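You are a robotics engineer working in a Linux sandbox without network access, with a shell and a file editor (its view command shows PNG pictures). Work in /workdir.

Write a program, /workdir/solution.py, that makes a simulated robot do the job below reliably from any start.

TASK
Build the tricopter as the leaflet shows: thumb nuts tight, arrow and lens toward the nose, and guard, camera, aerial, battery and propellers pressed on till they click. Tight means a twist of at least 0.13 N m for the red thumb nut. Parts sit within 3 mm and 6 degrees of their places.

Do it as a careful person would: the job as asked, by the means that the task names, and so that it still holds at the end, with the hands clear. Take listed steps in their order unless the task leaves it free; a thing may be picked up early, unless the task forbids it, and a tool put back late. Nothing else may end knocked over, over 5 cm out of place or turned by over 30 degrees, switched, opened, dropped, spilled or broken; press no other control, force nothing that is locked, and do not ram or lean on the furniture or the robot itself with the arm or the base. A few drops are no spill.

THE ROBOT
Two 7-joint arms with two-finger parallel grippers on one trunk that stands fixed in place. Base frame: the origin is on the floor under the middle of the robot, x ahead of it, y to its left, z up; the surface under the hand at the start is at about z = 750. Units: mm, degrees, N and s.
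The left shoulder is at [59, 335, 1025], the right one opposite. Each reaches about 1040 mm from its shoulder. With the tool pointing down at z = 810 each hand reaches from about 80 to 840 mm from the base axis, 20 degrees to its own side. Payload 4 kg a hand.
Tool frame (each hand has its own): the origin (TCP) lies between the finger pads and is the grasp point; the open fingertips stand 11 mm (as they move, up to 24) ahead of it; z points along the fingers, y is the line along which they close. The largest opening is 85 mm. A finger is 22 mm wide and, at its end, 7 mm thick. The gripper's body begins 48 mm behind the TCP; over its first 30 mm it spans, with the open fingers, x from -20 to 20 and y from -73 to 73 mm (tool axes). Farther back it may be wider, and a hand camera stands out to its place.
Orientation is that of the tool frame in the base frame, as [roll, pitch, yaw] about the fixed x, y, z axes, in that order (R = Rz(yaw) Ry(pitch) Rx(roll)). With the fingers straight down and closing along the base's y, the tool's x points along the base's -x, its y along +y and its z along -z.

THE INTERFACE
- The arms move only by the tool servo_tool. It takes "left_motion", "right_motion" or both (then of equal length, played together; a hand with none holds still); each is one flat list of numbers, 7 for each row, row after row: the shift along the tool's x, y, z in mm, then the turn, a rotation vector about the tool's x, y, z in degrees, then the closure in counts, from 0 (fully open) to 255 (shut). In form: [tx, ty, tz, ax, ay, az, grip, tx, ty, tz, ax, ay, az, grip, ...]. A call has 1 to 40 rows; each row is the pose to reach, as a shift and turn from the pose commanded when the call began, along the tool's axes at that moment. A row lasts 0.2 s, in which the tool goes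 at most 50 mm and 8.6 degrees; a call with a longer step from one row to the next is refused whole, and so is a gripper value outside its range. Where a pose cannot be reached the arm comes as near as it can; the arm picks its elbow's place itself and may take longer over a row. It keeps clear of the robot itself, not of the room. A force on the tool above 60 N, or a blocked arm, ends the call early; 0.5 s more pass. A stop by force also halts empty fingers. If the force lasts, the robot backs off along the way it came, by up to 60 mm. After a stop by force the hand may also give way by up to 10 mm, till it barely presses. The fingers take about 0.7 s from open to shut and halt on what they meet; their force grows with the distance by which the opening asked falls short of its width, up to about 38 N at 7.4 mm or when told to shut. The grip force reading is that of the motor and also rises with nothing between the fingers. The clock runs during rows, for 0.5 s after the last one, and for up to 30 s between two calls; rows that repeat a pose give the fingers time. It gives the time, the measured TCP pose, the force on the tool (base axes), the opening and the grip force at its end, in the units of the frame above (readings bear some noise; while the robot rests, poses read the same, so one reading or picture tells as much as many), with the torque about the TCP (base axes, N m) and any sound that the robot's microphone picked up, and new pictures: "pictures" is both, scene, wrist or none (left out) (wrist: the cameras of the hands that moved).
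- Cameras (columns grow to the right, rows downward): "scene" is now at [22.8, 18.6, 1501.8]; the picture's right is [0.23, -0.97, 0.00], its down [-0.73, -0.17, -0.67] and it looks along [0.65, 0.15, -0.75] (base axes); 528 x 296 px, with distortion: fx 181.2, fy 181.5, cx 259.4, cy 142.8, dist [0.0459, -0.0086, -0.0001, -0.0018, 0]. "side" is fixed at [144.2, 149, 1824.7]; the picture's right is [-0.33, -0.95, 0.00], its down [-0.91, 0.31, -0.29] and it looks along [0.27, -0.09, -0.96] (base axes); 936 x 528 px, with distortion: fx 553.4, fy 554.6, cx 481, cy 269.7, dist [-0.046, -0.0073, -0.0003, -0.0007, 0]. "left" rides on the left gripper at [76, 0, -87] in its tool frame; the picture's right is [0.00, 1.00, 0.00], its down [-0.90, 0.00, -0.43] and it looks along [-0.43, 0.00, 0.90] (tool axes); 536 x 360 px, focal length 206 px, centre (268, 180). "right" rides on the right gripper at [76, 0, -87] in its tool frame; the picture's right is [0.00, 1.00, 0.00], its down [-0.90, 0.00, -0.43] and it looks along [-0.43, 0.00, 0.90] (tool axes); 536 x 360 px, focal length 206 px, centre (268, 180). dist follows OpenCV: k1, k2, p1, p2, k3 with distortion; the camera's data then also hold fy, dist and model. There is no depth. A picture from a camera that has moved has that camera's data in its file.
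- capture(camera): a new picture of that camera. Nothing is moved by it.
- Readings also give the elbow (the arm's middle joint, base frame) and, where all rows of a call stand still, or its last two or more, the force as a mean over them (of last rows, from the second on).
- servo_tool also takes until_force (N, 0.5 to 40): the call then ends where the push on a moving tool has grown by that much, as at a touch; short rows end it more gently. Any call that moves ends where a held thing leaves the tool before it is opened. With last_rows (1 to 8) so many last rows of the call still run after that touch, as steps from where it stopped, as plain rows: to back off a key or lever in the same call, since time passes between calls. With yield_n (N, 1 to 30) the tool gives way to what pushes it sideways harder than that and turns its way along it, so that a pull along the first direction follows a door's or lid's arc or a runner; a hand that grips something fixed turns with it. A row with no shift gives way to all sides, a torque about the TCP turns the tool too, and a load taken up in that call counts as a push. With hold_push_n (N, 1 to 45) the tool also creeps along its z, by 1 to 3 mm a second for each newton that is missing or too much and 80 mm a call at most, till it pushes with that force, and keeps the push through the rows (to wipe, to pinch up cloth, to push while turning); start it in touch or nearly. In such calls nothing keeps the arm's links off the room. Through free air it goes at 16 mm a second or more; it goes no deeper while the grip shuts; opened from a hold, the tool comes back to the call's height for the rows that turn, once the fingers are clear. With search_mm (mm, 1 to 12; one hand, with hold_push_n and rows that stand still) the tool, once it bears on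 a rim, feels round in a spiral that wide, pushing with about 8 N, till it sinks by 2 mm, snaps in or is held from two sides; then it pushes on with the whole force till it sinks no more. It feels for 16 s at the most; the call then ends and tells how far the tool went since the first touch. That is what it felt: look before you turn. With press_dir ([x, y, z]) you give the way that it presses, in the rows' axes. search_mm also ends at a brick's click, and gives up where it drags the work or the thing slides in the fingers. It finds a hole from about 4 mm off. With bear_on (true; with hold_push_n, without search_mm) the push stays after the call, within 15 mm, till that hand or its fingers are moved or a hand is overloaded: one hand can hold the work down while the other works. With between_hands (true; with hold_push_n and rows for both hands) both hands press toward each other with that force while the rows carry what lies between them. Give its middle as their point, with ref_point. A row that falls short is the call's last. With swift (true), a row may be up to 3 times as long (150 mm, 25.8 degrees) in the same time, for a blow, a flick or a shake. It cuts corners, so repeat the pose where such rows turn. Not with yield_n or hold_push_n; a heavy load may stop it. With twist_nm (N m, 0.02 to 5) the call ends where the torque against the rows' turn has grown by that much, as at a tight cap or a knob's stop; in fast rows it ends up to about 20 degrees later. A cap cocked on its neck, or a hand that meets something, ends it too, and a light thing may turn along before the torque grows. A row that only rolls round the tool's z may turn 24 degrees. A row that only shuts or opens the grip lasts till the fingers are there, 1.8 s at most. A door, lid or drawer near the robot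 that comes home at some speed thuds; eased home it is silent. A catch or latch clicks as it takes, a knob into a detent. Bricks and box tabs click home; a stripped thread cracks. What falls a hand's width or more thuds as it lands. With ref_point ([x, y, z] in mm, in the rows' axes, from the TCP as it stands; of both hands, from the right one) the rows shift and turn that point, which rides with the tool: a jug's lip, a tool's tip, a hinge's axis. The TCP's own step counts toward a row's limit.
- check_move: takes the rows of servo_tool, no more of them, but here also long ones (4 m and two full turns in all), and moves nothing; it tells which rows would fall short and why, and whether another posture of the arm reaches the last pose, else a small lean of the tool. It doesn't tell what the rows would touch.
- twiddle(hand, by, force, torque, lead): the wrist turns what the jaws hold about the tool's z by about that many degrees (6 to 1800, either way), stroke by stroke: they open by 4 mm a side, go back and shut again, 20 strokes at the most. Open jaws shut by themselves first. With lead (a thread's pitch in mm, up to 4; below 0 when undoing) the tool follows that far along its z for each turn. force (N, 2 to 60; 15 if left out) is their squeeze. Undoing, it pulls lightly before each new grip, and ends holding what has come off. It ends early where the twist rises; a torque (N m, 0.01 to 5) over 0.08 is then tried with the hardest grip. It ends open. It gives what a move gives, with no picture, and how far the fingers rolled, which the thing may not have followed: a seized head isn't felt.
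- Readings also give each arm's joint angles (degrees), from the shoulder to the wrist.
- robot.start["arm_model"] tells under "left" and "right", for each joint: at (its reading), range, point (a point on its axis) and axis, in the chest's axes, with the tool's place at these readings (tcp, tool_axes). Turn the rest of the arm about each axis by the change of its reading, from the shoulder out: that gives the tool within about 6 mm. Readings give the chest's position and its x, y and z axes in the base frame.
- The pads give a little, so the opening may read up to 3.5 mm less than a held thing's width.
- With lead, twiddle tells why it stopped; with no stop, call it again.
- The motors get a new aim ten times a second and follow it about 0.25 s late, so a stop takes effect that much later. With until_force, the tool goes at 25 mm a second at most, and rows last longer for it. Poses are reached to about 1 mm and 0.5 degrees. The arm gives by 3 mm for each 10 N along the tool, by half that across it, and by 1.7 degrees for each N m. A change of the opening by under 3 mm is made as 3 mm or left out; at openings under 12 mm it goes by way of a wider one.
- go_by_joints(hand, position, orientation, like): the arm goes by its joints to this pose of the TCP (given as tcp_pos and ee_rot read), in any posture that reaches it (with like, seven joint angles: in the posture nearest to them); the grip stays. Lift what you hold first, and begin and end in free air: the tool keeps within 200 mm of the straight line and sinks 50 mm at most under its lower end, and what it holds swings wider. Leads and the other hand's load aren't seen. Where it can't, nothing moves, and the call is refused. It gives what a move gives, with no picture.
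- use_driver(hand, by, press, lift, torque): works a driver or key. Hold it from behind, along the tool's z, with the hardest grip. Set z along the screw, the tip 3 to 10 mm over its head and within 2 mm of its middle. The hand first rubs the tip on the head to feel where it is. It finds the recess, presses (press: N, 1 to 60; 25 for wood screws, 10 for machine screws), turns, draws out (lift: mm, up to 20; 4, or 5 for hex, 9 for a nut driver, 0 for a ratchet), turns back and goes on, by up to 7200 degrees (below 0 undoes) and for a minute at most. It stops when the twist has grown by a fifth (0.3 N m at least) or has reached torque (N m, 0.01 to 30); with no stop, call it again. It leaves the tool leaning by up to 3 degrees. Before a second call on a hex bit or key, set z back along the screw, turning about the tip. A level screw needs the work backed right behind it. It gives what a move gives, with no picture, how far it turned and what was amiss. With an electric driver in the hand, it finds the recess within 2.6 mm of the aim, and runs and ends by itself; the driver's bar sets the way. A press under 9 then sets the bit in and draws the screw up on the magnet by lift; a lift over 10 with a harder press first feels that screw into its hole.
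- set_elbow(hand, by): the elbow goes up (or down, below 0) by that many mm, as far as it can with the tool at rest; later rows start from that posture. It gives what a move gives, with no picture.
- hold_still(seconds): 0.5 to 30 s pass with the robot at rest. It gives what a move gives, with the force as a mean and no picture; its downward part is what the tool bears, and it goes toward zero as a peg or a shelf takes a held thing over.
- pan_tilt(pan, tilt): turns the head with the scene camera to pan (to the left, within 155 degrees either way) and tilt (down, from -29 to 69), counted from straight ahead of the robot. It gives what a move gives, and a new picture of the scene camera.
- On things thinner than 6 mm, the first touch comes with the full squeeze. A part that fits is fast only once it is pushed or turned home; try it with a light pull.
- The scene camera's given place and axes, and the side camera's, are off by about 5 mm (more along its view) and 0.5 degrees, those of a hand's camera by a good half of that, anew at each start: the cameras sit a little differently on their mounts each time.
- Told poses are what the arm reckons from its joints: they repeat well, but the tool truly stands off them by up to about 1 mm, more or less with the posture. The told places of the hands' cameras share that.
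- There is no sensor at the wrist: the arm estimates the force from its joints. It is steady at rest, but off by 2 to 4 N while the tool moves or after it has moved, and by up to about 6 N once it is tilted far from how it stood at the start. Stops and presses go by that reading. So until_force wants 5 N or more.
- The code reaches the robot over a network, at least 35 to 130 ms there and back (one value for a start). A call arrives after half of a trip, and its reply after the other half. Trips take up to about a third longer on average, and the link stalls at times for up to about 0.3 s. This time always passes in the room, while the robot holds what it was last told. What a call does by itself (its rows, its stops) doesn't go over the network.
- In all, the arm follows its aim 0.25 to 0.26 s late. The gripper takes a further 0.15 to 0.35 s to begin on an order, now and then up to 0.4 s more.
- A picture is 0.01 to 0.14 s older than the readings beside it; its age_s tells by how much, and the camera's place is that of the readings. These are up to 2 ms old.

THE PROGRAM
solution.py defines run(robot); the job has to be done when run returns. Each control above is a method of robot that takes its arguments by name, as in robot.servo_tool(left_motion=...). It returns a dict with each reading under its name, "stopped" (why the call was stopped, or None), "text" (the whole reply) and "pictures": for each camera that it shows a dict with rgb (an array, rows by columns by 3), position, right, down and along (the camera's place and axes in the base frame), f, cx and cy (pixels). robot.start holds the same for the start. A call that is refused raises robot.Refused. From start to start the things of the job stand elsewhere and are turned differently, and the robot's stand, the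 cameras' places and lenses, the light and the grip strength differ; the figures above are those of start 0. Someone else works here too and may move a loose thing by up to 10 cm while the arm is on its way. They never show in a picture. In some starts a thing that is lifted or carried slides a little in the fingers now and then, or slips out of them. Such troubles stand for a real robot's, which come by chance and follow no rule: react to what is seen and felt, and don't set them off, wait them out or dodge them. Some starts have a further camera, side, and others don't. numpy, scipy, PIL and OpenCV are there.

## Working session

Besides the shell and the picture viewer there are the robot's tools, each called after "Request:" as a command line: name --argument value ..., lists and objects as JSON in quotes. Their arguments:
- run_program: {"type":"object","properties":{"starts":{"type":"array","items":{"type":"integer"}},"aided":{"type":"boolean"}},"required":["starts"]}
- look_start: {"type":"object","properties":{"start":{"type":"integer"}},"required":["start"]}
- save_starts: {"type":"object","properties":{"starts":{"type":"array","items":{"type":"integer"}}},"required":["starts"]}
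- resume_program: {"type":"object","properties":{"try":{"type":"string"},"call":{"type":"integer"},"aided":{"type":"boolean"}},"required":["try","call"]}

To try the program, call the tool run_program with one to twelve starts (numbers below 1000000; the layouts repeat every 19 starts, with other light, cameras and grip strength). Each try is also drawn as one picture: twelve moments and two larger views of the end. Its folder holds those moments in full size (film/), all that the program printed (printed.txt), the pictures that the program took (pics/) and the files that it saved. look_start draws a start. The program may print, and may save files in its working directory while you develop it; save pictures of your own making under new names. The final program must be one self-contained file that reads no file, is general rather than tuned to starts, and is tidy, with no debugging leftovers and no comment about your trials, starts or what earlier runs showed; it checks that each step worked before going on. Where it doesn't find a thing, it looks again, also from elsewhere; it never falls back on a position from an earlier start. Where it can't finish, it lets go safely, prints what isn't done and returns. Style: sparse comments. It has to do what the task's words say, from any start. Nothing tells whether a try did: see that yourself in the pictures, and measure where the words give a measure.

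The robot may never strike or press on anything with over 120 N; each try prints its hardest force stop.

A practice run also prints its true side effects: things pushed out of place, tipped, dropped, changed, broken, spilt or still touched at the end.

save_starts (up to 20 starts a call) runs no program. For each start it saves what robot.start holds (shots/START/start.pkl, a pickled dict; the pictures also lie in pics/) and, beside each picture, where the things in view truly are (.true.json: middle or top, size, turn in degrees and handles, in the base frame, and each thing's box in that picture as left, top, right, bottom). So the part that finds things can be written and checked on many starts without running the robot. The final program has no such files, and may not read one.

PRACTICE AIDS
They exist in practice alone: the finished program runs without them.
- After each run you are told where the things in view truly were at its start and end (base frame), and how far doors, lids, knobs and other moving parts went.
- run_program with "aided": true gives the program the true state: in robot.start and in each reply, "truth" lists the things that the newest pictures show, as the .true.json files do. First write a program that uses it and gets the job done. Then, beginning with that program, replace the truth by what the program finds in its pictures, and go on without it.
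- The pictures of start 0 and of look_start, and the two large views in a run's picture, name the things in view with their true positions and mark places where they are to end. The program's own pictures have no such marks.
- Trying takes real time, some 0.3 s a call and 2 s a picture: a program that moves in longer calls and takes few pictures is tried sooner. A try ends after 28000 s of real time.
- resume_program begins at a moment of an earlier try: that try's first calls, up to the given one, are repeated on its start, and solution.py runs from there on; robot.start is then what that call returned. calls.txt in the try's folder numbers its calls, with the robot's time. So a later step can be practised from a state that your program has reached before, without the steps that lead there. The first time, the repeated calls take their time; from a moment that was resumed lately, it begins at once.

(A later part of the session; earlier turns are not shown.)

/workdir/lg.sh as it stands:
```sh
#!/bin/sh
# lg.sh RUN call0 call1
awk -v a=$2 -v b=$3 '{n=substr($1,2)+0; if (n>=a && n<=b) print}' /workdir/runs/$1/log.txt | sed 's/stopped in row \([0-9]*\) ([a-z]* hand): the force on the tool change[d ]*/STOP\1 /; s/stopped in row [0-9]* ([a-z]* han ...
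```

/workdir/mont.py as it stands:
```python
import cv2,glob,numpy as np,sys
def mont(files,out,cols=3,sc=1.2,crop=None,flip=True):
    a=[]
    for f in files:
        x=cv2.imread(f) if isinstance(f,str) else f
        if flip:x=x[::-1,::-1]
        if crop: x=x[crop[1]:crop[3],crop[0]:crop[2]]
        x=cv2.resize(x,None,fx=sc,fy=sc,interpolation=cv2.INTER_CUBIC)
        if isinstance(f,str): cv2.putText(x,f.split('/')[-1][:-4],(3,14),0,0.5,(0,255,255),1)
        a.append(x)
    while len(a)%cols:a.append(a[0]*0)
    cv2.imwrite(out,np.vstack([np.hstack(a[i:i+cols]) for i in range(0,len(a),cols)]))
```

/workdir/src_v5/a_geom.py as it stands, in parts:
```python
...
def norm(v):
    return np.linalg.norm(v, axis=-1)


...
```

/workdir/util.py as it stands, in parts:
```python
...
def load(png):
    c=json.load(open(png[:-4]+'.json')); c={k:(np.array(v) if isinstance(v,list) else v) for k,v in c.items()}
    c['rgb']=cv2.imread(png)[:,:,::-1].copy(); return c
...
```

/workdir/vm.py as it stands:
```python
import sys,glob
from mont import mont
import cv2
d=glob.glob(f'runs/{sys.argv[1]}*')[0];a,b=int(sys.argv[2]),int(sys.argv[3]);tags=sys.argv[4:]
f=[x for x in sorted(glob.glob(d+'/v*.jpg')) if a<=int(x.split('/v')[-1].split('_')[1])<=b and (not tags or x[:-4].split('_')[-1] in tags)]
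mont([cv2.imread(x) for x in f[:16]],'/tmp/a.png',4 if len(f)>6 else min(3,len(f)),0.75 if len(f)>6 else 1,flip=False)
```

Request:
resume_program --try "027_start51" --call 139 --aided true

```text
start 51: the program ran to its end; ended at 538 s after 17 calls; force stops 0; side effects: none; picture: runs/030_start51/film.png
truly, at the start (base frame, mm): motor arm middle [420.0, 263.0, 768.0], turned -171.0 degrees; motor arm middle [497.0, 410.0, 768.0], turned -67.0 degrees; motor arm middle [582.0, 273.0, 768.0], turned -88.0 degrees; clamp plate middle [718.0, 388.0, 756.0], turned -156.0 degrees; damper sleeve middle [713.0, 271.0, 756.0], turned 83.0 degrees; damper sleeve middle [442.0, -201.0, 756.0], turned -118.0 degrees; damper sleeve middle [657.0, 296.0, 756.0], turned 26.0 degrees; damper sleeve middle [503.0, 32.0, 756.0], turned 96.0 degrees; flight board middle [741.0, 0.0, 764.0], turned -54.0 degrees; red thumb nut middle [764.0, 293.0, 757.0], turned 3.0 degrees; red thumb nut middle [629.0, 378.0, 757.0], turned 128.0 degrees; red thumb nut middle [520.0, 227.0, 757.0], turned -180.0 degrees; board guard middle [636.0, -206.0, 760.0], turned -68.0 degrees; small camera middle [387.0, -210.0, 760.0], turned 118.0 degrees; flight battery middle [582.0, 9.0, 759.0], turned -162.0 degrees; stub aerial middle [457.0, -39.0, 756.0], turned -47.0 degrees
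truly, at the end (base frame, mm): motor arm middle [486.0, 130.0, 768.0], turned -179.0 degrees; motor arm middle [552.0, 65.0, 768.0], turned -89.0 degrees; motor arm middle [551.0, 196.0, 768.0], turned 90.0 degrees; clamp plate middle [543.0, 130.0, 768.0], turned -90.0 degrees; damper sleeve middle [713.0, 271.0, 756.0], turned 83.0 degrees; damper sleeve middle [657.0, 296.0, 756.0], turned 26.0 degrees; damper sleeve middle [503.0, 32.0, 756.0], turned 96.0 degrees; flight board middle [741.0, 0.0, 764.0], turned -54.0 degrees; red thumb nut middle [764.0, 293.0, 757.0], turned 3.0 degrees; red thumb nut middle [551.0, 167.0, 773.0], turned 65.0 degrees; red thumb nut middle [520.0, 227.0, 757.0], turned -180.0 degrees; board guard middle [636.0, -206.0, 760.0], turned -68.0 degrees; small camera middle [387.0, -210.0, 760.0], turned 118.0 degrees; flight battery middle [476.0, -125.0, 759.0], turned -117.0 degrees; stub aerial middle [457.0, -39.0, 756.0], turned -47.0 degrees; green propeller middle [591.0, -109.0, 757.0], turned 22.0 degrees
[552.5, 166.7, 801.4] 31.7 [-179.8, 0.1, -165.8]
([([551.0, 167.0, 774.0], -46.0)], [-90.0])
[{'name': 'red thumb nut', 'centre': [764.0, 293.0, 757.0], 'size': [23.0, 23.0, 15.0], 'yaw': 3.0, 'tilt': 0, 'foot_top_z': [750.0, 765.0]}]
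twiddle 0.1 ['fingers rolled: 205.0', 'strokes: 4', 'stopped: the twist at the wrist rose to the torque asked for'] [550.8, 167.0, 800.6] ([([551.0, 167.0, 773.0], 99.0)], [-90.0])
twiddle 0.13 ['fingers rolled: 2.0', 'strokes: 2', 'stopped: the twist at the wrist rose to the torque asked for'] [550.9, 167.3, 800.8] ([([551.0, 167.0, 773.0], 93.0)], [-90.0])
twiddle 0.16 ['fingers rolled: 2.0', 'strokes: 2', 'stopped: the twist at the wrist rose to the torque asked for'] [551.0, 167.5, 801.1] ([([551.0, 167.0, 773.0], 86.0)], [-90.0])
twiddle 0.2 ['fingers rolled: 2.0', 'strokes: 2', 'stopped: the twist at the wrist rose to the torque asked for'] [551.0, 167.2, 801.2] ([([551.0, 167.0, 773.0], 81.0)], [-90.0])
twiddle 0.2 ['fingers rolled: 2.0', 'strokes: 2', 'stopped: the twist at the wrist rose to the torque asked for'] [551.0, 167.3, 801.5] ([([551.0, 167.0, 773.0], 76.0)], [-90.0])
twiddle 0.25 ['fingers rolled: 2.0', 'strokes: 2', 'stopped: the twist at the wrist rose to the torque asked for'] [551.0, 167.0, 801.6] ([([551.0, 167.0, 773.0], 71.0)], [-90.0])
twiddle 0.3 ['fingers rolled: 17.0', 'strokes: 2', 'stopped: the twist at the wrist rose to the torque asked for'] [550.9, 166.7, 801.6] ([([551.0, 167.0, 773.0], 68.0)], [-90.0])
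twiddle 0.35 ['fingers rolled: 58.0', 'strokes: 2', 'stopped: the twist at the wrist rose to the torque asked for'] [550.8, 167.6, 801.6] ([([551.0, 167.0, 773.0], 65.0)], [-90.0])
```

Request:
resume_program --try "027_start51" --call 169 --aided true

```text
start 51: the program ran to its end; ended at 466 s after 1 calls; force stops 0; side effects: none; picture: runs/031_start51/film.png
truly, at the start (base frame, mm): motor arm middle [420.0, 263.0, 768.0], turned -171.0 degrees; motor arm middle [497.0, 410.0, 768.0], turned -67.0 degrees; motor arm middle [582.0, 273.0, 768.0], turned -88.0 degrees; clamp plate middle [718.0, 388.0, 756.0], turned -156.0 degrees; damper sleeve middle [713.0, 271.0, 756.0], turned 83.0 degrees; damper sleeve middle [442.0, -201.0, 756.0], turned -118.0 degrees; damper sleeve middle [657.0, 296.0, 756.0], turned 26.0 degrees; damper sleeve middle [503.0, 32.0, 756.0], turned 96.0 degrees; flight board middle [741.0, 0.0, 764.0], turned -54.0 degrees; red thumb nut middle [764.0, 293.0, 757.0], turned 3.0 degrees; red thumb nut middle [629.0, 378.0, 757.0], turned 128.0 degrees; red thumb nut middle [520.0, 227.0, 757.0], turned -180.0 degrees; board guard middle [636.0, -206.0, 760.0], turned -68.0 degrees; small camera middle [387.0, -210.0, 760.0], turned 118.0 degrees; flight battery middle [582.0, 9.0, 759.0], turned -162.0 degrees; stub aerial middle [457.0, -39.0, 756.0], turned -47.0 degrees
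truly, at the end (base frame, mm): motor arm middle [486.0, 131.0, 768.0], turned -180.0 degrees; motor arm middle [551.0, 65.0, 768.0], turned -90.0 degrees; motor arm middle [552.0, 196.0, 768.0], turned 89.0 degrees; clamp plate middle [543.0, 131.0, 768.0], turned -90.0 degrees; damper sleeve middle [713.0, 271.0, 756.0], turned 83.0 degrees; damper sleeve middle [442.0, -201.0, 756.0], turned -118.0 degrees; damper sleeve middle [657.0, 296.0, 756.0], turned 26.0 degrees; damper sleeve middle [503.0, 32.0, 756.0], turned 96.0 degrees; flight board middle [741.0, 0.0, 764.0], turned -54.0 degrees; red thumb nut middle [764.0, 293.0, 757.0], turned 3.0 degrees; red thumb nut middle [551.0, 168.0, 773.0], turned 62.0 degrees; red thumb nut middle [520.0, 227.0, 757.0], turned -180.0 degrees; board guard middle [636.0, -206.0, 760.0], turned -68.0 degrees; small camera middle [387.0, -210.0, 760.0], turned 118.0 degrees; flight battery middle [476.0, -125.0, 759.0], turned -117.0 degrees; stub aerial middle [457.0, -39.0, 756.0], turned -47.0 degrees
[551.8, 166.5, 800.4] 31.7 [179.9, 0.3, -75.5]
([([551.0, 168.0, 773.0], 62.0)], [-90.0])
[{'name': 'red thumb nut', 'centre': [764.0, 293.0, 757.0], 'size': [23.0, 23.0, 15.0], 'yaw': 3.0, 'tilt': 0, 'foot_top_z': [750.0, 765.0]}]
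```

```bash
cd /workdir; for s in 59 61; do echo == $s; grep -n "done .*nut\|done .* nut" runs/027_start$s/log.txt | cut -c1-150; grep "twist" runs/027_start$s/log.txt | awk '{print $1}' | tr '\n' ' '; echo; done
cat > exp_torque.py <<'EOF'
import numpy as np
def run(robot):
    H='left'
    def send(rows, grip, **kw):
        return robot.servo_tool(**{H+'_motion':[float(v) for r in rows for v in (*r,grip)]}, **kw)
    def roll(a, step, grip, adv=0, **kw):
        n=max(1,int(np.ceil(abs(a)/step)))
        return send([(0,0,adv*(i+1)/n,0,0,a*(i+1)/n) for i in range(n)], grip, **kw)
    p=np.array(robot.start[H+'_tcp_pos'][:2])
    def nut(r):
        return [(t.get('centre'),t.get('yaw')) for t in r['truth'] if 'nut' in t['name'] and np.linalg.norm(np.array(t['centre'][:2])-p)<8]
    OPEN=255*(1-31/85); still=[(0,)*6]
    r=robot.start; print(r[H+'_tcp_pos'], r[H+'_opening'], r[H+'_ee_rot'])
    r=roll(-90,20,OPEN,pictures='wrist'); print(nut(r))
    for t in (0.16,0.2,0.25,0.3):
        r=robot.twiddle(hand=H,by=120,force=15,torque=t,lead=0.05)
        txt=[l for l in r['text'].split('\n') if not l.startswith(('left','right','chest','head'))]
        r=send(still,OPEN,pictures='wrist')
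        print('twiddle',t,txt[1:4], nut(r))
EOF
cp exp_torque.py solution.py
```

```text
== 59
151:[189 578s]  done tail thumb nut err [ 0.79 -0.06 -0.93] clicked False tight True
193:[275 738s]  done right thumb nut err [ 0.66  0.24 -0.68] clicked False tight True
245:[386 944s]  done left thumb nut err [ 0.2  -0.21 -0.63] clicked False tight True
[114 [119 [124 [129 [134 [139 [144 [149 [154 [159 [164 [169 [174 [179 [184 [189 [200 [205 [210 [215 [220 [225 [230 [235 [240 [245 [250 [255 [260 [265 [270 [275 [286 [291 [296 [301 [306 [311 [316 [321 [326 [331 [336 [341 [346 [351 [356 [361 [366 [371 [376 [381 [386 
== 61
130:[164 448s]  done right thumb nut err [-0.95  0.49 -0.73] clicked False tight True
175:[251 620s]  done tail thumb nut err [-0.93  0.31 -1.32] clicked False tight True
222:[343 798s]  done left thumb nut err [-0.87 -0.29 -0.52] clicked False tight True
[79 [84 [89 [94 [99 [104 [109 [114 [119 [124 [129 [134 [139 [144 [149 [154 [159 [164 [176 [181 [186 [191 [196 [201 [206 [211 [216 [221 [226 [231 [236 [241 [246 [251 [263 [268 [273 [278 [283 [288 [293 [298 [303 [308 [313 [318 [323 [328 [333 [338 [343 
```

Request:
resume_program --try "027_start59" --call 386 --aided true

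```text
start 59: the program ran to its end; ended at 1002 s after 9 calls; force stops 0; side effects: none; picture: runs/032_start59/film.png
truly, at the start (base frame, mm): motor arm middle [547.0, 185.0, 768.0], turned 173.0 degrees; motor arm middle [486.0, 314.0, 768.0], turned -73.0 degrees; motor arm middle [413.0, 198.0, 768.0], turned -18.0 degrees; clamp plate middle [607.0, 363.0, 756.0], turned 180.0 degrees; damper sleeve middle [457.0, 8.0, 756.0], turned 167.0 degrees; damper sleeve middle [711.0, -124.0, 756.0], turned 140.0 degrees; damper sleeve middle [602.0, 268.0, 756.0], turned -66.0 degrees; damper sleeve middle [719.0, -195.0, 756.0], turned 25.0 degrees; flight board middle [651.0, -85.0, 764.0], turned -110.0 degrees; red thumb nut middle [418.0, 319.0, 757.0], turned -101.0 degrees; red thumb nut middle [681.0, 260.0, 757.0], turned -113.0 degrees; red thumb nut middle [694.0, 357.0, 757.0], turned 141.0 degrees; board guard middle [649.0, -207.0, 760.0], turned 176.0 degrees; small camera middle [808.0, -249.0, 760.0], turned 123.0 degrees; flight battery middle [564.0, -129.0, 759.0], turned -79.0 degrees; stub aerial middle [636.0, -11.0, 756.0], turned 82.0 degrees
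truly, at the end (base frame, mm): motor arm middle [551.0, 145.0, 768.0], turned 90.0 degrees; motor arm middle [552.0, 15.0, 768.0], turned -89.0 degrees; motor arm middle [486.0, 79.0, 768.0], turned -179.0 degrees; clamp plate middle [543.0, 80.0, 768.0], turned -89.0 degrees; damper sleeve middle [457.0, 8.0, 756.0], turned 167.0 degrees; damper sleeve middle [711.0, -124.0, 756.0], turned 140.0 degrees; damper sleeve middle [602.0, 268.0, 756.0], turned -66.0 degrees; damper sleeve middle [719.0, -195.0, 756.0], turned 25.0 degrees; flight board middle [651.0, -85.0, 764.0], turned -110.0 degrees; red thumb nut middle [551.0, 117.0, 773.0], turned 145.0 degrees; red thumb nut middle [552.0, 43.0, 773.0], turned 173.0 degrees; red thumb nut middle [514.0, 80.0, 773.0], turned -70.0 degrees; board guard middle [649.0, -207.0, 760.0], turned 176.0 degrees; small camera middle [808.0, -249.0, 760.0], turned 123.0 degrees; flight battery middle [564.0, -129.0, 759.0], turned -79.0 degrees; stub aerial middle [636.0, -11.0, 756.0], turned 82.0 degrees
[551.0, 115.4, 799.3] 30.4 [-179.7, -0.1, -91.1]
[([551.0, 117.0, 773.0], 145.0)]
twiddle 0.16 ['fingers rolled: 2.0', 'strokes: 2', 'stopped: the twist at the wrist rose to the torque asked for'] [([551.0, 117.0, 773.0], 146.0)]
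twiddle 0.2 ['fingers rolled: 2.0', 'strokes: 2', 'stopped: the twist at the wrist rose to the torque asked for'] [([551.0, 117.0, 773.0], 146.0)]
twiddle 0.25 ['fingers rolled: 11.0', 'strokes: 2', 'stopped: the twist at the wrist rose to the torque asked for'] [([551.0, 117.0, 773.0], 146.0)]
twiddle 0.3 ['fingers rolled: 76.0', 'strokes: 2', 'stopped: the twist at the wrist rose to the torque asked for'] [([551.0, 117.0, 773.0], 145.0)]
```

Request:
resume_program --try "027_start61" --call 343 --aided true

```text
start 61: the program ran to its end; ended at 852 s after 9 calls; force stops 0; side effects: none; picture: runs/033_start61/film.png
truly, at the start (base frame, mm): motor arm middle [534.0, 236.0, 768.0], turned 91.0 degrees; motor arm middle [412.0, 89.0, 768.0], turned 52.0 degrees; motor arm middle [422.0, 258.0, 768.0], turned 163.0 degrees; clamp plate middle [636.0, 371.0, 756.0], turned 67.0 degrees; damper sleeve middle [663.0, -262.0, 756.0], turned -105.0 degrees; damper sleeve middle [637.0, 155.0, 756.0], turned 67.0 degrees; damper sleeve middle [743.0, -214.0, 756.0], turned 144.0 degrees; damper sleeve middle [698.0, 180.0, 756.0], turned -129.0 degrees; flight board middle [746.0, -94.0, 764.0], turned -103.0 degrees; red thumb nut middle [403.0, 382.0, 757.0], turned 139.0 degrees; red thumb nut middle [492.0, 407.0, 757.0], turned 171.0 degrees; red thumb nut middle [627.0, 245.0, 757.0], turned -118.0 degrees; board guard middle [515.0, -47.0, 760.0], turned -24.0 degrees; small camera middle [699.0, -30.0, 760.0], turned -104.0 degrees; flight battery middle [428.0, -39.0, 759.0], turned 72.0 degrees; stub aerial middle [698.0, -188.0, 756.0], turned 91.0 degrees
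truly, at the end (base frame, mm): motor arm middle [551.0, 146.0, 768.0], turned 91.0 degrees; motor arm middle [486.0, 80.0, 768.0], turned -180.0 degrees; motor arm middle [551.0, 15.0, 768.0], turned -91.0 degrees; clamp plate middle [543.0, 81.0, 768.0], turned -91.0 degrees; damper sleeve middle [663.0, -262.0, 756.0], turned -105.0 degrees; damper sleeve middle [637.0, 155.0, 756.0], turned 67.0 degrees; damper sleeve middle [743.0, -214.0, 756.0], turned 144.0 degrees; damper sleeve middle [698.0, 180.0, 756.0], turned -129.0 degrees; flight board middle [746.0, -94.0, 764.0], turned -103.0 degrees; red thumb nut middle [551.0, 117.0, 773.0], turned 61.0 degrees; red thumb nut middle [514.0, 81.0, 773.0], turned 85.0 degrees; red thumb nut middle [551.0, 43.0, 773.0], turned -176.0 degrees; board guard middle [494.0, -94.0, 760.0], turned -25.0 degrees; small camera middle [699.0, -30.0, 760.0], turned -104.0 degrees; flight battery middle [428.0, -39.0, 759.0], turned 72.0 degrees; stub aerial middle [698.0, -188.0, 756.0], turned 91.0 degrees
[551.3, 117.6, 799.7] 31.6 [180.0, 0.2, -90.7]
[([551.0, 117.0, 773.0], 63.0)]
twiddle 0.16 ['fingers rolled: 2.0', 'strokes: 2', 'stopped: the twist at the wrist rose to the torque asked for'] [([551.0, 117.0, 773.0], 63.0)]
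twiddle 0.2 ['fingers rolled: 2.0', 'strokes: 2', 'stopped: the twist at the wrist rose to the torque asked for'] [([551.0, 117.0, 773.0], 64.0)]
twiddle 0.25 ['fingers rolled: 2.0', 'strokes: 2', 'stopped: the twist at the wrist rose to the torque asked for'] [([551.0, 117.0, 773.0], 64.0)]
twiddle 0.3 ['fingers rolled: 120.0', 'strokes: 2'] [([551.0, 117.0, 773.0], 61.0)]
```

```bash
cd /workdir && cp final_v1.py solution.py && ./lg.sh 027_start56 28 48 200; echo ....; ./lg.sh 027_start56 452 480 200
```

```text
[30 140s] relocate camera [0.57, 0.51, 0.55, 0.49, 0.46, 0.48] 0.57 moved [-0.51 -0.31  0.08] -1.9 z 750.07
[33 148s]  shut: op 20.9 of 18.2 err [ 1.4  -0.12  5.63] f [-0.7 -2.1 14.5] 43.1
[35 152s] TROUBLE Lost missed the camera
[39 168s]   lying (0.87, array([ 471., -202.,  760.]), 0) fallen (0.86, array([ 471., -202.,  761.]), 1) truth []
[39 168s] examine camera 0.87 [-13.74   8.8    0.16] -90 0 
[39 168s] CHECKPOINT 1 real 430
[39 168s] fetch motor arm right cost 1.2 tip [66.  0.  3.] at [467.65  57.25 749.75]
[40 198s] relocate motor arm [0.8] 0.8 moved [1.95 0.06 0.09] -0.1 z 749.84
[43 203s]  shut: op 15.8 of 16.0 err [ 0.1  -0.32  0.29] f [ 2.  -0.7  1.6] 43.1
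[43 203s]  taken 0.77 1.0 174 [-0.3   0.35 -0.11  0.03 -0.19  0.07]
[44 209s]  hold 0.79 175 [-0.06  0.16 -0.12  0.   -0.14  0.13] free 0.81 [ 0.19  0.24 -0.94  0.18  0.29  0.24] op 15.8
[44 209s]  frame 0.89 284 [ 0.74  0.11  0.03 -0.   -0.05 -0.19] [0.11 0.08 0.19 0.07]
[44 209s]  off [-0.79 -0.48 -0.78] [ 0.15 -0.1  -0.26]
[45 211s]  hold 0.81 175 [-0.02  0.12 -0.04  0.01 -0.04  0.09] free 0.83 [ 0.17  0.15 -0.72  0.14  0.36  0.16] op 15.8
[45 211s]  frame 0.9 283 [-0.06 -0.07  0.04  0.02 -0.08 -0.06] [0.1  0.07 0.19 0.07]
[45 211s]  off [ 0.34 -0.54  0.38] [ 0.19 -0.11 -0.22]
[47 217s]  insert right motor arm err [-0.26 -0.36  0.06] [-0.1 -1.4  6.8]  
[47 217s]  done right motor arm err [-0.26 -0.36  0.06] clicked False tight False
....
[453 1136s]  press 30 went [-0.3 -0.2 -0.1] [ 1.4 -1.7  2.5] STOP9 False
[454 1138s] CHECKPOINT 16 real 1998
[454 1138s] fetch propeller right cost 1.0 tip [0. 0. 3.] at [ 558.32 -380.26  749.66]
[455 1142s] relocate propeller [0.86] 0.86 moved [ 0.02 -0.19 -0.05] -0.2 z 749.61
[458 1147s]  shut: op 0.0 of 12.8 err [-0.14  0.65 -0.51] f [ 0.2 -0.3  2.8] 34.5
[460 1151s] TROUBLE Lost missed the propeller
[464 1169s]   lying (0.8, array([ 533., -303.,  757.]), 0) fallen (0.82, array([ 533., -302.,  756.]), 2) truth []
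[464 1169s] examine propeller 0.8 [-25.75  77.73   0.12] 174 0 
[464 1169s] CHECKPOINT 16 real 2039
[464 1169s] fetch propeller right cost 0.9 tip [0. 0. 3.] at [ 532.59 -302.72  749.73]
[465 1187s] relocate propeller [0.86] 0.86 moved [ 0.11  0.51 -0.06] 0.1 z 749.67
[468 1192s]  shut: op 13.0 of 12.8 err [0.29 0.81 0.64] f [ 1.9 -2.5  0.9] 43.1
[468 1192s]  taken 0.74 1.0 95 [ 0.41 -0.43  0.01 -0.04 -0.01 -0.17]
[469 1197s]  hold 0.67 93 [ 0.04 -0.18  0.03 -0.02 -0.01 -0.03] free 0.78 [ 0.02 -0.28  0.59 -0.68  0.43  0.28] op 13.0
[469 1197s]    gap 0.54 False
[469 1197s]  arm 0.77 132 [-0.11 -0.15 -0.02  0.02 -0.01 -0.  ] [0.27 0.38 0.48 0.2  0.2  0.25]
[469 1197s]  off [ 0.18 -0.26  1.3 ] [ 0.25  0.04 -0.33]
[470 1200s]  hold 0.7 93 [ 0.02 -0.09  0.02 -0.01 -0.01  0.  ] free 0.78 [-0.01 -0.18  0.62 -0.58  0.43  0.31] op 13.0
[470 1200s]    gap 0.55 False
[470 1200s]  arm 0.75 132 [-0.1  -0.05 -0.01  0.01 -0.01  0.14] [0.35 0.41 0.48 0.2  0.2  0.26]
[470 1200s]  off [-0.12 -0.3   0.19] [0.27 0.03 0.27]
[472 1203s]  insert tail propeller err [ 0.72 -0.42  7.29] [1.6 0.3 1. ] STOP8 
[473 1204s]  hold 0.69 93 [ 0.02 -0.04  0.07 -0.01  0.04  0.01] free 0.76 [ 0.2  -0.15  0.23 -0.75  0.91  0.37] op 13.0
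[473 1204s]    gap 0.51 False
[474 1214s]  search err [1.52 0.28 2.09] [1.1 0.2 1.1] SANK went: [1.3, 0.1, 0.0]
[475 1216s]  press 25 went [ 0.1  0.1 -0.2] [0.5 0.1 1.5] STOP8 False
[475 1216s]  done tail propeller err [1.62 0.38 1.89] clicked False tight False
[477 1219s]  seated 0.87 1.0 140 [ 0.43  0.45  0.24 -0.99  0.06 -0.52] [0.58 0.22 1.17]
[477 1219s] CHECKPOINT 17 real 2119
[477 1219s] press home tail propeller right 0.0 180
[480 1226s]  press 30 went [-0.2  0.  -1.4] [0.6 1.2 2.8] STOP9 heard: snap True
```

```bash
cd /workdir; grep -n "stock camera\|fetch camera\|examine camera\|relocate camera" runs/027_start56/log.txt | cut -c1-200; python - <<'EOF'
import json,glob
for f in glob.glob('/workdir/shots/18/pics/*scene*.true.json')+glob.glob('/workdir/shots/18/*scene*.true.json'):
    d=json.load(open(f)); d=d if isinstance(d,list) else d.get('things',d)
    print([ (t['name'],t['centre'],t.get('yaw')) for t in d if 'camera' in t['name']])
EOF
python vm.py 027_start56 30 30; cmp solution.py final_v1.py && echo same
```

```text
20:[18 72s] stock camera [(0.65, 482.0, -207.0, 750.0, 51)]
33:[27 127s] fetch camera right cost 0.6 tip [0. 0. 9.] at [ 481.59 -206.88  749.99]
34:[30 140s] relocate camera [0.57, 0.51, 0.55, 0.49, 0.46, 0.48] 0.57 moved [-0.51 -0.31  0.08] -1.9 z 750.07
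38:[39 168s] examine camera 0.87 [-13.74   8.8    0.16] -90 0 
321:[428 1067s] fetch camera right cost 1.1 tip [-3.  0.  9.] at [ 467.35 -198.39  750.23]
322:[429 1072s] relocate camera [0.78] 0.81 moved [-0.22 -0.11  0.06] 0.2 z 750.29
[('small camera', [485.0, -210.0, 760.0], -129.0)]
same
```

View /tmp/a.png

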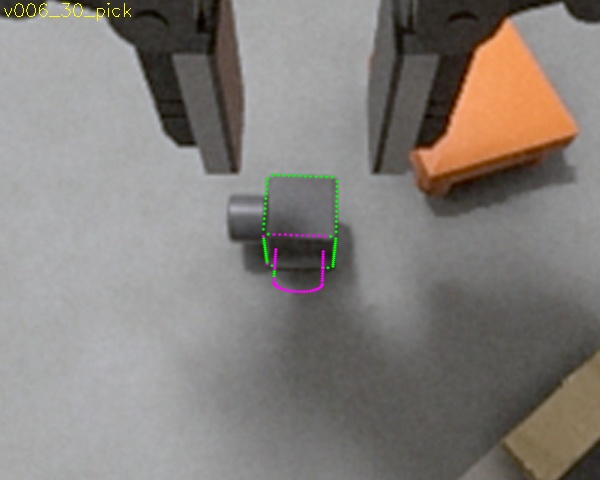

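```bash
cd /workdir && cat src/e_search.py
```

```text
# ---------------------------------------------------------------- finding

LYING = (6, 6, 0.6, 0.3, 0.3, 10)


def grid(xs, ys):
    return np.stack([*np.meshgrid(xs, ys, indexing='ij'), np.zeros((len(xs), len(ys)))], -1)


def blurred(image, sigma):
    return cv2.GaussianBlur(image, (0, 0), sigma)


def lookup(image, pixels, *layer):
    u, v = np.rint(np.moveaxis(pixels, -1, 0)).astype(int)
    return np.float32(image[(*layer, np.clip(v, 0, image.shape[-2] - 1), np.clip(u, 0, image.shape[-1] - 1))])


def agreement(view, shape, T, shifts, others=()):
    """How well the picture shows the shape at T, for each of the shifts."""
    points, _, normal, _ = outline_in(view, shape, T, others, 150)
    if len(points) < 10:
        return np.zeros(len(shifts))
    layer = np.rint(np.arctan2(normal[:, 1], normal[:, 0]) * 8 / np.pi).astype(int) % 8
    edges = lookup(view.edge_maps(), view.project(points + shifts[:, None]), layer).mean(1)
    points, inks = paint_in(view, shape, T, others)
    colours = [lookup(view.ink_map(ink), view.project(points[inks == ink] + shifts[:, None])).mean(1)
               for ink in np.unique(inks)]
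    return (edges + 0.1) * (0.2 + np.mean(colours or [0.5], axis=0))


def scan(view, shape, poses, span, others=(), axes=(X, Y), keep=4):
    """The few best places near the given poses, to start a fit from."""
    step = max(1.0, norm(view.eye - poses[0][:3, 3]) / view.lens[0] * 1.2)
    steps = np.arange(-np.ceil(span / step), np.ceil(span / step) + 1) * step
    shifts, found = np.array(list(itertools.product(steps, repeat=len(axes)))) @ np.array(axes), []
    for T in poses:
        scores = agreement(view, shape, T, shifts, others)
        found.append((scores.max(), shifted(T, shifts[scores.argmax()])))
    chosen = []
    found.sort(key=lambda item: -item[0])
    for score, T in found:
        if (len(chosen) < keep and score > max(0.15, 0.7 * found[0][0])
                and all(norm(turn_of(inv(T) @ U)) > 35 or abs(T[2, 3] - U[2, 3]) > 5 for U in chosen)):
            chosen.append(T)
    return chosen


def calibrate(views):
    """The camera's true place on the hand, from views (in the tool's frame) of the open fingers."""
    outline, steps = jaw_outline(), np.arange(-12, 12.1, 1.0)
    shifts = np.array(list(itertools.product(steps, steps[6:-6], steps)))
    scores = np.concatenate([sum(agreement(view, outline, np.eye(4), some) for view in views)
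                             for some in np.array_split(shifts, 8)])
    fits = []
    for _ in range(4):
        start = shifts[scores.argmax()]
        scores[norm(shifts - start) < 3] = 0
        fits.append(refine(outline, pose(start), views, (5, 5, 5, 0.4, 0.4, 0.4), reaches=(7, 5, 3, 2, 1.5, 1.5),
                           prior=np.eye(4)))
    return max(fits, key=lambda fit: fit.score)


def calibrate_finely(shots, mount, frame):
    """The camera's place on the hand and the frame's on the table, from shots that show the frame and the fingers."""
    outline, level = jaw_outline(), flat(*frame[:2, 3], TABLE, yaw_of(frame))
    views = [View(rgb, tool @ mount, lens, [(gripper(85), tool, 2.0)]) for rgb, lens, tool in shots]
    bare = [View(rgb, mount, lens) for rgb, lens, _ in shots]
    for reach in (5, 4, 3, 2, 1.5, 1.5):
        terms = []
        for view, plain, (_, _, tool) in zip(views, bare, shots):
            view.camera, plain.camera = tool @ mount, mount
            points, gain, offset, merit = edge_terms(view, FRAME.shape, frame, (), reach)
            own = -levers(apply(inv(tool), points), gain @ tool[:3, :3], mount[:3, 3])
            terms.append((np.c_[own, levers(points, gain, frame[:3, 3])], offset, merit))
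            points, gain, offset, merit = edge_terms(plain, outline, np.eye(4), (), reach)
            own = -levers(points, gain, mount[:3, 3])
            terms.append((np.c_[own, 0 * own], offset, 0.15 * merit))
        step, _, hits = robust_step(terms, (5, 5, 5, 0.5, 0.5, 0.5, 5, 5, 0.15, 0.1, 0.1, 3),
                                    np.r_[drift_of(mount, MOUNT), drift_of(frame, level)], reach)
        mount, frame = nudged(mount, step[:6]), nudged(frame, step[6:])
    LOG('fine', drift_of(mount, MOUNT), 'frame', drift_of(frame, np.eye(4)))  #DEV
    for view in views:  #DEV
        LOG('  ', round(refine(FRAME.shape, frame, [view], (.01,) * 6, reaches=(1.5,)).score, 2), drift_of(refine(FRAME.shape, frame, [view], (2, 2, 2, .1, .1, 2)).T, frame))  #DEV
    return mount, frame


def gathering(view, kind, points, others):
    """How much the kind's ink gathers at each point of a level 2 mm grid."""
    ink = view.ink_map(kind.ink)
    if INKS[kind.ink] == 'any':
        ink = ink * view.edge_maps().max(0)
    elif INKS[kind.ink] == 'dark':
        ink = -0.7 * np.log(view.rgb.max(-1) + 0.1)
    ink, free = view.spread(ink, points), view.spread(view.mask(others), points)
    near, wide = (blurred(ink * free, kind.blur * k) / (blurred(free, kind.blur * k) + 0.1) for k in (0.5, 1.5))
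    return (near - wide) * free


def spots(view, kind, centre, radius, others):
    """Places on the table where the kind's ink gathers, each with how clear it is."""
    steps = np.arange(-radius - 20, radius + 20, 2.0)
    points = grid(steps, steps) + [*centre[:2], TABLE + kind.anchor[2]]
    ground = view.spread(view.ink_map(INKS.index('table')), points)
    response = gathering(view, kind, points, others) * ramp(blurred(ground, 15), 0.1, 0.4)
    peaks = response == cv2.dilate(response, np.ones((2 * int(kind.blur) + 1,) * 2))
    peaks &= (response > 0.07) & (norm(points[..., :2] - centre[:2]) < radius)
    return list(zip(points[peaks], response[peaks] * ramp(norm(points[peaks] - view.eye), 700, 250)))


def fits_at(view, kind, spot, others):
    """Fits of a part of this kind, lying in any way at about that spot."""
    poses, fits = [], []
    for rest in kind.rests:
        period = kind.period if rest[2, 2] ** 2 > 0.9 else 360
        step = np.clip(300 / kind.shape.radius, 3, 15)
        yaws = np.arange(-21, 22, step) if kind is FRAME else np.arange(0, period or 1, step)
        level = view.on_level(view.project(spot), TABLE + apply(rest, kind.anchor)[2])
        poses += [flat(*level[:2], TABLE, yaw) @ rest for yaw in yaws]
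    for T in scan(view, kind.shape, poses, 3 + kind.blur, others):
        fits.append(refine(kind.shape, T, [view], LYING, others))
        fits[-1].score *= ramp(seen_share(view, kind.shape, fits[-1].T, others), 0.1, 0.8)
    return fits


def alike(kind, A, B, shift=6.0, angle=20.0):
    """Whether two poses put a part of this kind in the same place."""
    if norm(apply(A, kind.shape.centre) - apply(B, kind.shape.centre)) > shift:
        return False
    gap = inv(A) @ B
    return lean_of(gap) < angle and (not kind.period or abs(wrap(yaw_of(gap), kind.period)) < angle)


def overlaps(shape, T, others, apart=11):
    points = apply(T, shape.centre + 0.6 * (np.r_[shape.corners, [shape.centre]] - shape.centre))
    return any((other.distance(U, points) < 0).mean() > 0.15 or norm(apply(U, other.centre) - points[-1]) < apart
               for other, U, _ in others if norm(apply(U, other.centre) - points[-1]) < other.radius + shape.radius)


def find(kind, views, count, others, centre, radius):
    """The best supported places of so many parts of a kind."""
    leads = [(clear, spot, view) for view in views for spot, clear in spots(view, kind, centre, radius, others)]
    tried, fits, distinct, chosen = [], [], [], []
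    for _, spot, view in sorted(leads, key=lambda lead: -lead[0]):
        if len(tried) < 4 * count + len(views) + 2 and sum(norm(spot - other) < 15 for other in tried) < 2:
            tried.append(spot)
            fits += fits_at(view, kind, spot, others)
    for fit in sorted(fits, key=lambda fit: -fit.score):
        if (len(distinct) < 2 * count + 4 and fit.score > 0.25 and not overlaps(kind.shape, fit.T, others)
                and not any(alike(kind, fit.T, other.T) for other in distinct)):
            distinct.append(fit)
    for fit in sorted((cross_check(fit, kind, views, others) for fit in distinct), key=lambda fit: -fit.score):
        taken = [(kind.shape, other.T, 0) for other in chosen]
        if len(chosen) < count and not overlaps(kind.shape, fit.T, taken):
            chosen.append(fit)
    return chosen


def seen_share(view, shape, T, others=()):
    return view.sees(apply(T, shape.edges[::7, :3]), others).mean()


def cross_check(fit, kind, views, others):
    """The fit again, over all views that have a good sight of the place."""
    views = [view for view in views if seen_share(view, kind.shape, fit.T, others) > 0.9
             and norm(view.eye - fit.T[:3, 3]) < 420]
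    if len(views) < 2:
        fit.score *= 0.85
        return fit
    joint = refine(kind.shape, fit.T, views, LYING, others)
    singles = [refine(kind.shape, joint.T, [view], (2, 2, 0.6, 0.3, 0.3, 2), others, (3, 2, 1.5)) for view in views]
    joint.score = np.mean([single.score for single in singles])
    return joint


def box(*spans):
    return np.array(list(itertools.product(*spans)))


def narrow(kind, views, poses, shifts):
    """The likeliest poses near the given ones, by a search from coarse to fine."""
    random, shape, pivot = np.random.default_rng(0), kind.shape, pose(kind.shape.centre)
    for span, spread in ((3, min(12, 250 / shape.radius)), (2, min(6, 120 / shape.radius)), (0, 0)):
        found, best = [], []
        for T in poses:
            room = apply(T, shape.corners)[:, 2].min() - TABLE
            T, room = shifted(T, Z * max(0, -room - shifts[:, 2].max() / 2)), max(room, -shifts[:, 2].max() / 2)
            above = shifts[room + shifts[:, 2] > -2]
            scores = sum(agreement(view, shape, T, above) for view in views)
            found.append((scores.max(), shifted(T, above[scores.argmax()])))
        for _, T in sorted(found, key=lambda item: -item[0]):
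            if len(best) < 8 and not any(alike(kind, T, other, 6, 400 / max(20, shape.radius)) for other in best):
                best.append(T)
        poses = best + [T @ pivot @ pose(rotation=turn(by)) @ inv(pivot)
                        for T in best for by in random.normal(0, spread, (16, 3))]
        shifts = box(*[np.linspace(-span, span, 5)] * 3)
    return best


def inked_poses(kind, views, others, last):
    """Poses, any way up, at the spots where the part's ink gathers."""
    steps, poses = np.arange(-130, 131, 2.0), []
    levels = np.array([grid(steps, steps) + [*last[:2, 3], TABLE + z] for z in range(5, 50, 6)])
    like = [(shape, T, margin) for shape, T, margin in others
            if shape is LEAFLET or kind.ink in shape.paint[:, 6] or INKS[kind.ink] not in HUES]
    votes = sum(np.array([gathering(view, kind, points, like) for points in levels]) for view in views)
    rotations = [turn(Z * yaw) for yaw in range(0, kind.period or 1, 6)]
    rotations += list(Rotation.from_quat(np.random.default_rng(0).normal(size=(150 + kind.period, 4))).as_matrix())
    least, shifts = 0.4 * votes.max(), box(*[np.linspace(-1, 1, 5) * (2 + kind.blur / 2)] * 3)
    for _ in range(3):
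        if votes.max() > least:
            spot = levels[np.unravel_index(votes.argmax(), votes.shape)]
            votes[norm(levels - spot) < 25] = 0
            poses += narrow(kind, views, [pose(spot - R @ kind.anchor, R) for R in rotations], shifts)
    return poses


def dropped_poses(kind, views, last):
    """Poses under the last one: a large part keeps about its bearing, a small one may land on any side."""
    centre, steps, poses = np.r_[apply(last, kind.shape.centre)[:2], TABLE + 20], np.arange(-36, 37, 3.0), []
    if kind.shape.radius > 25:
        rotations = [turn(tilt) @ turn(Z * yaw) @ last[:3, :3] for yaw in range(-24, 25, 6)
                     for tilt in (0 * X, 12 * X, -12 * X, 12 * Y, -12 * Y)]
    else:
        rotations = [turn(Z * yaw) @ turn(side) for yaw in range(0, 360, 20)
                     for side in (0 * X, 90 * X, -90 * X, 90 * Y, 180 * Y)]
    for T in (pose(centre - R @ kind.shape.centre, R) for R in rotations):
        if not any(alike(kind, T, other, 1, 4) for other in poses):
            poses.append(T)
    return narrow(kind, views, poses, box(steps, steps, np.arange(-14, 19, 4.0)))


def find_fallen(kind, views, others, last, places):
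    """The best fit of a part that may lie any way up, also on other things, near its last pose or in its places."""

    def best_of(poses):
        fits = [refine(kind.shape, T, views, (4, 4, 4, 8, 8, 8), others) for T in poses]
        fits = [cross_check(fit, kind, views, others) for fit in fits if not overlaps(kind.shape, fit.T, others, 4)
                and apply(fit.T, kind.shape.corners)[:, 2].min() > TABLE - 2.5]
        return max(fits + [Fit(last)], key=lambda fit: fit.score)

    near = [shifted(T, Z * rise) for T in places for rise in (0, 4) if norm(T[:2, 3] - last[:2, 3]) < 60]
    best = best_of([last, *near, *inked_poses(kind, views, others, last)])
    if best.score < 0.62:
        best = max(best, best_of(dropped_poses(kind, views, last)), key=lambda fit: fit.score)
    if kind is SLEEVE and lean_of(best.T) > 90:
        best.T = best.T @ pose(2 * kind.shape.centre, turn(X * 180))
    return best


def find_leaflet(views, frame):
    """The leaflet stands beyond the nose: first its foot line is found, then its two sides."""

    def best(bases, shifts):
        scores = [sum(agreement(view, LEAFLET, T, shifts @ T[:3, :3].T) for view in views) for T in bases]
        i, k = np.unravel_index(np.argmax(scores), np.shape(scores))
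        return bases[i] @ pose(shifts[k])

    T = best([frame @ flat(260, 0, 0, yaw) for yaw in range(-16, 17)],
             grid(np.arange(-90, 90, 2.0), np.arange(-120, 121, 40.0)).reshape(-1, 3))
    for span in (200, 40):
        T = best([T @ flat(0, 0, 0, yaw) for yaw in (-0.7, 0, 0.7)],
                 grid(np.arange(-4, 5, 2.0), np.arange(-span, span + 1, 2.0)).reshape(-1, 3))
    return refine(LEAFLET, T, views, (5, 5, 0.5, 0.1, 2, 1))
```

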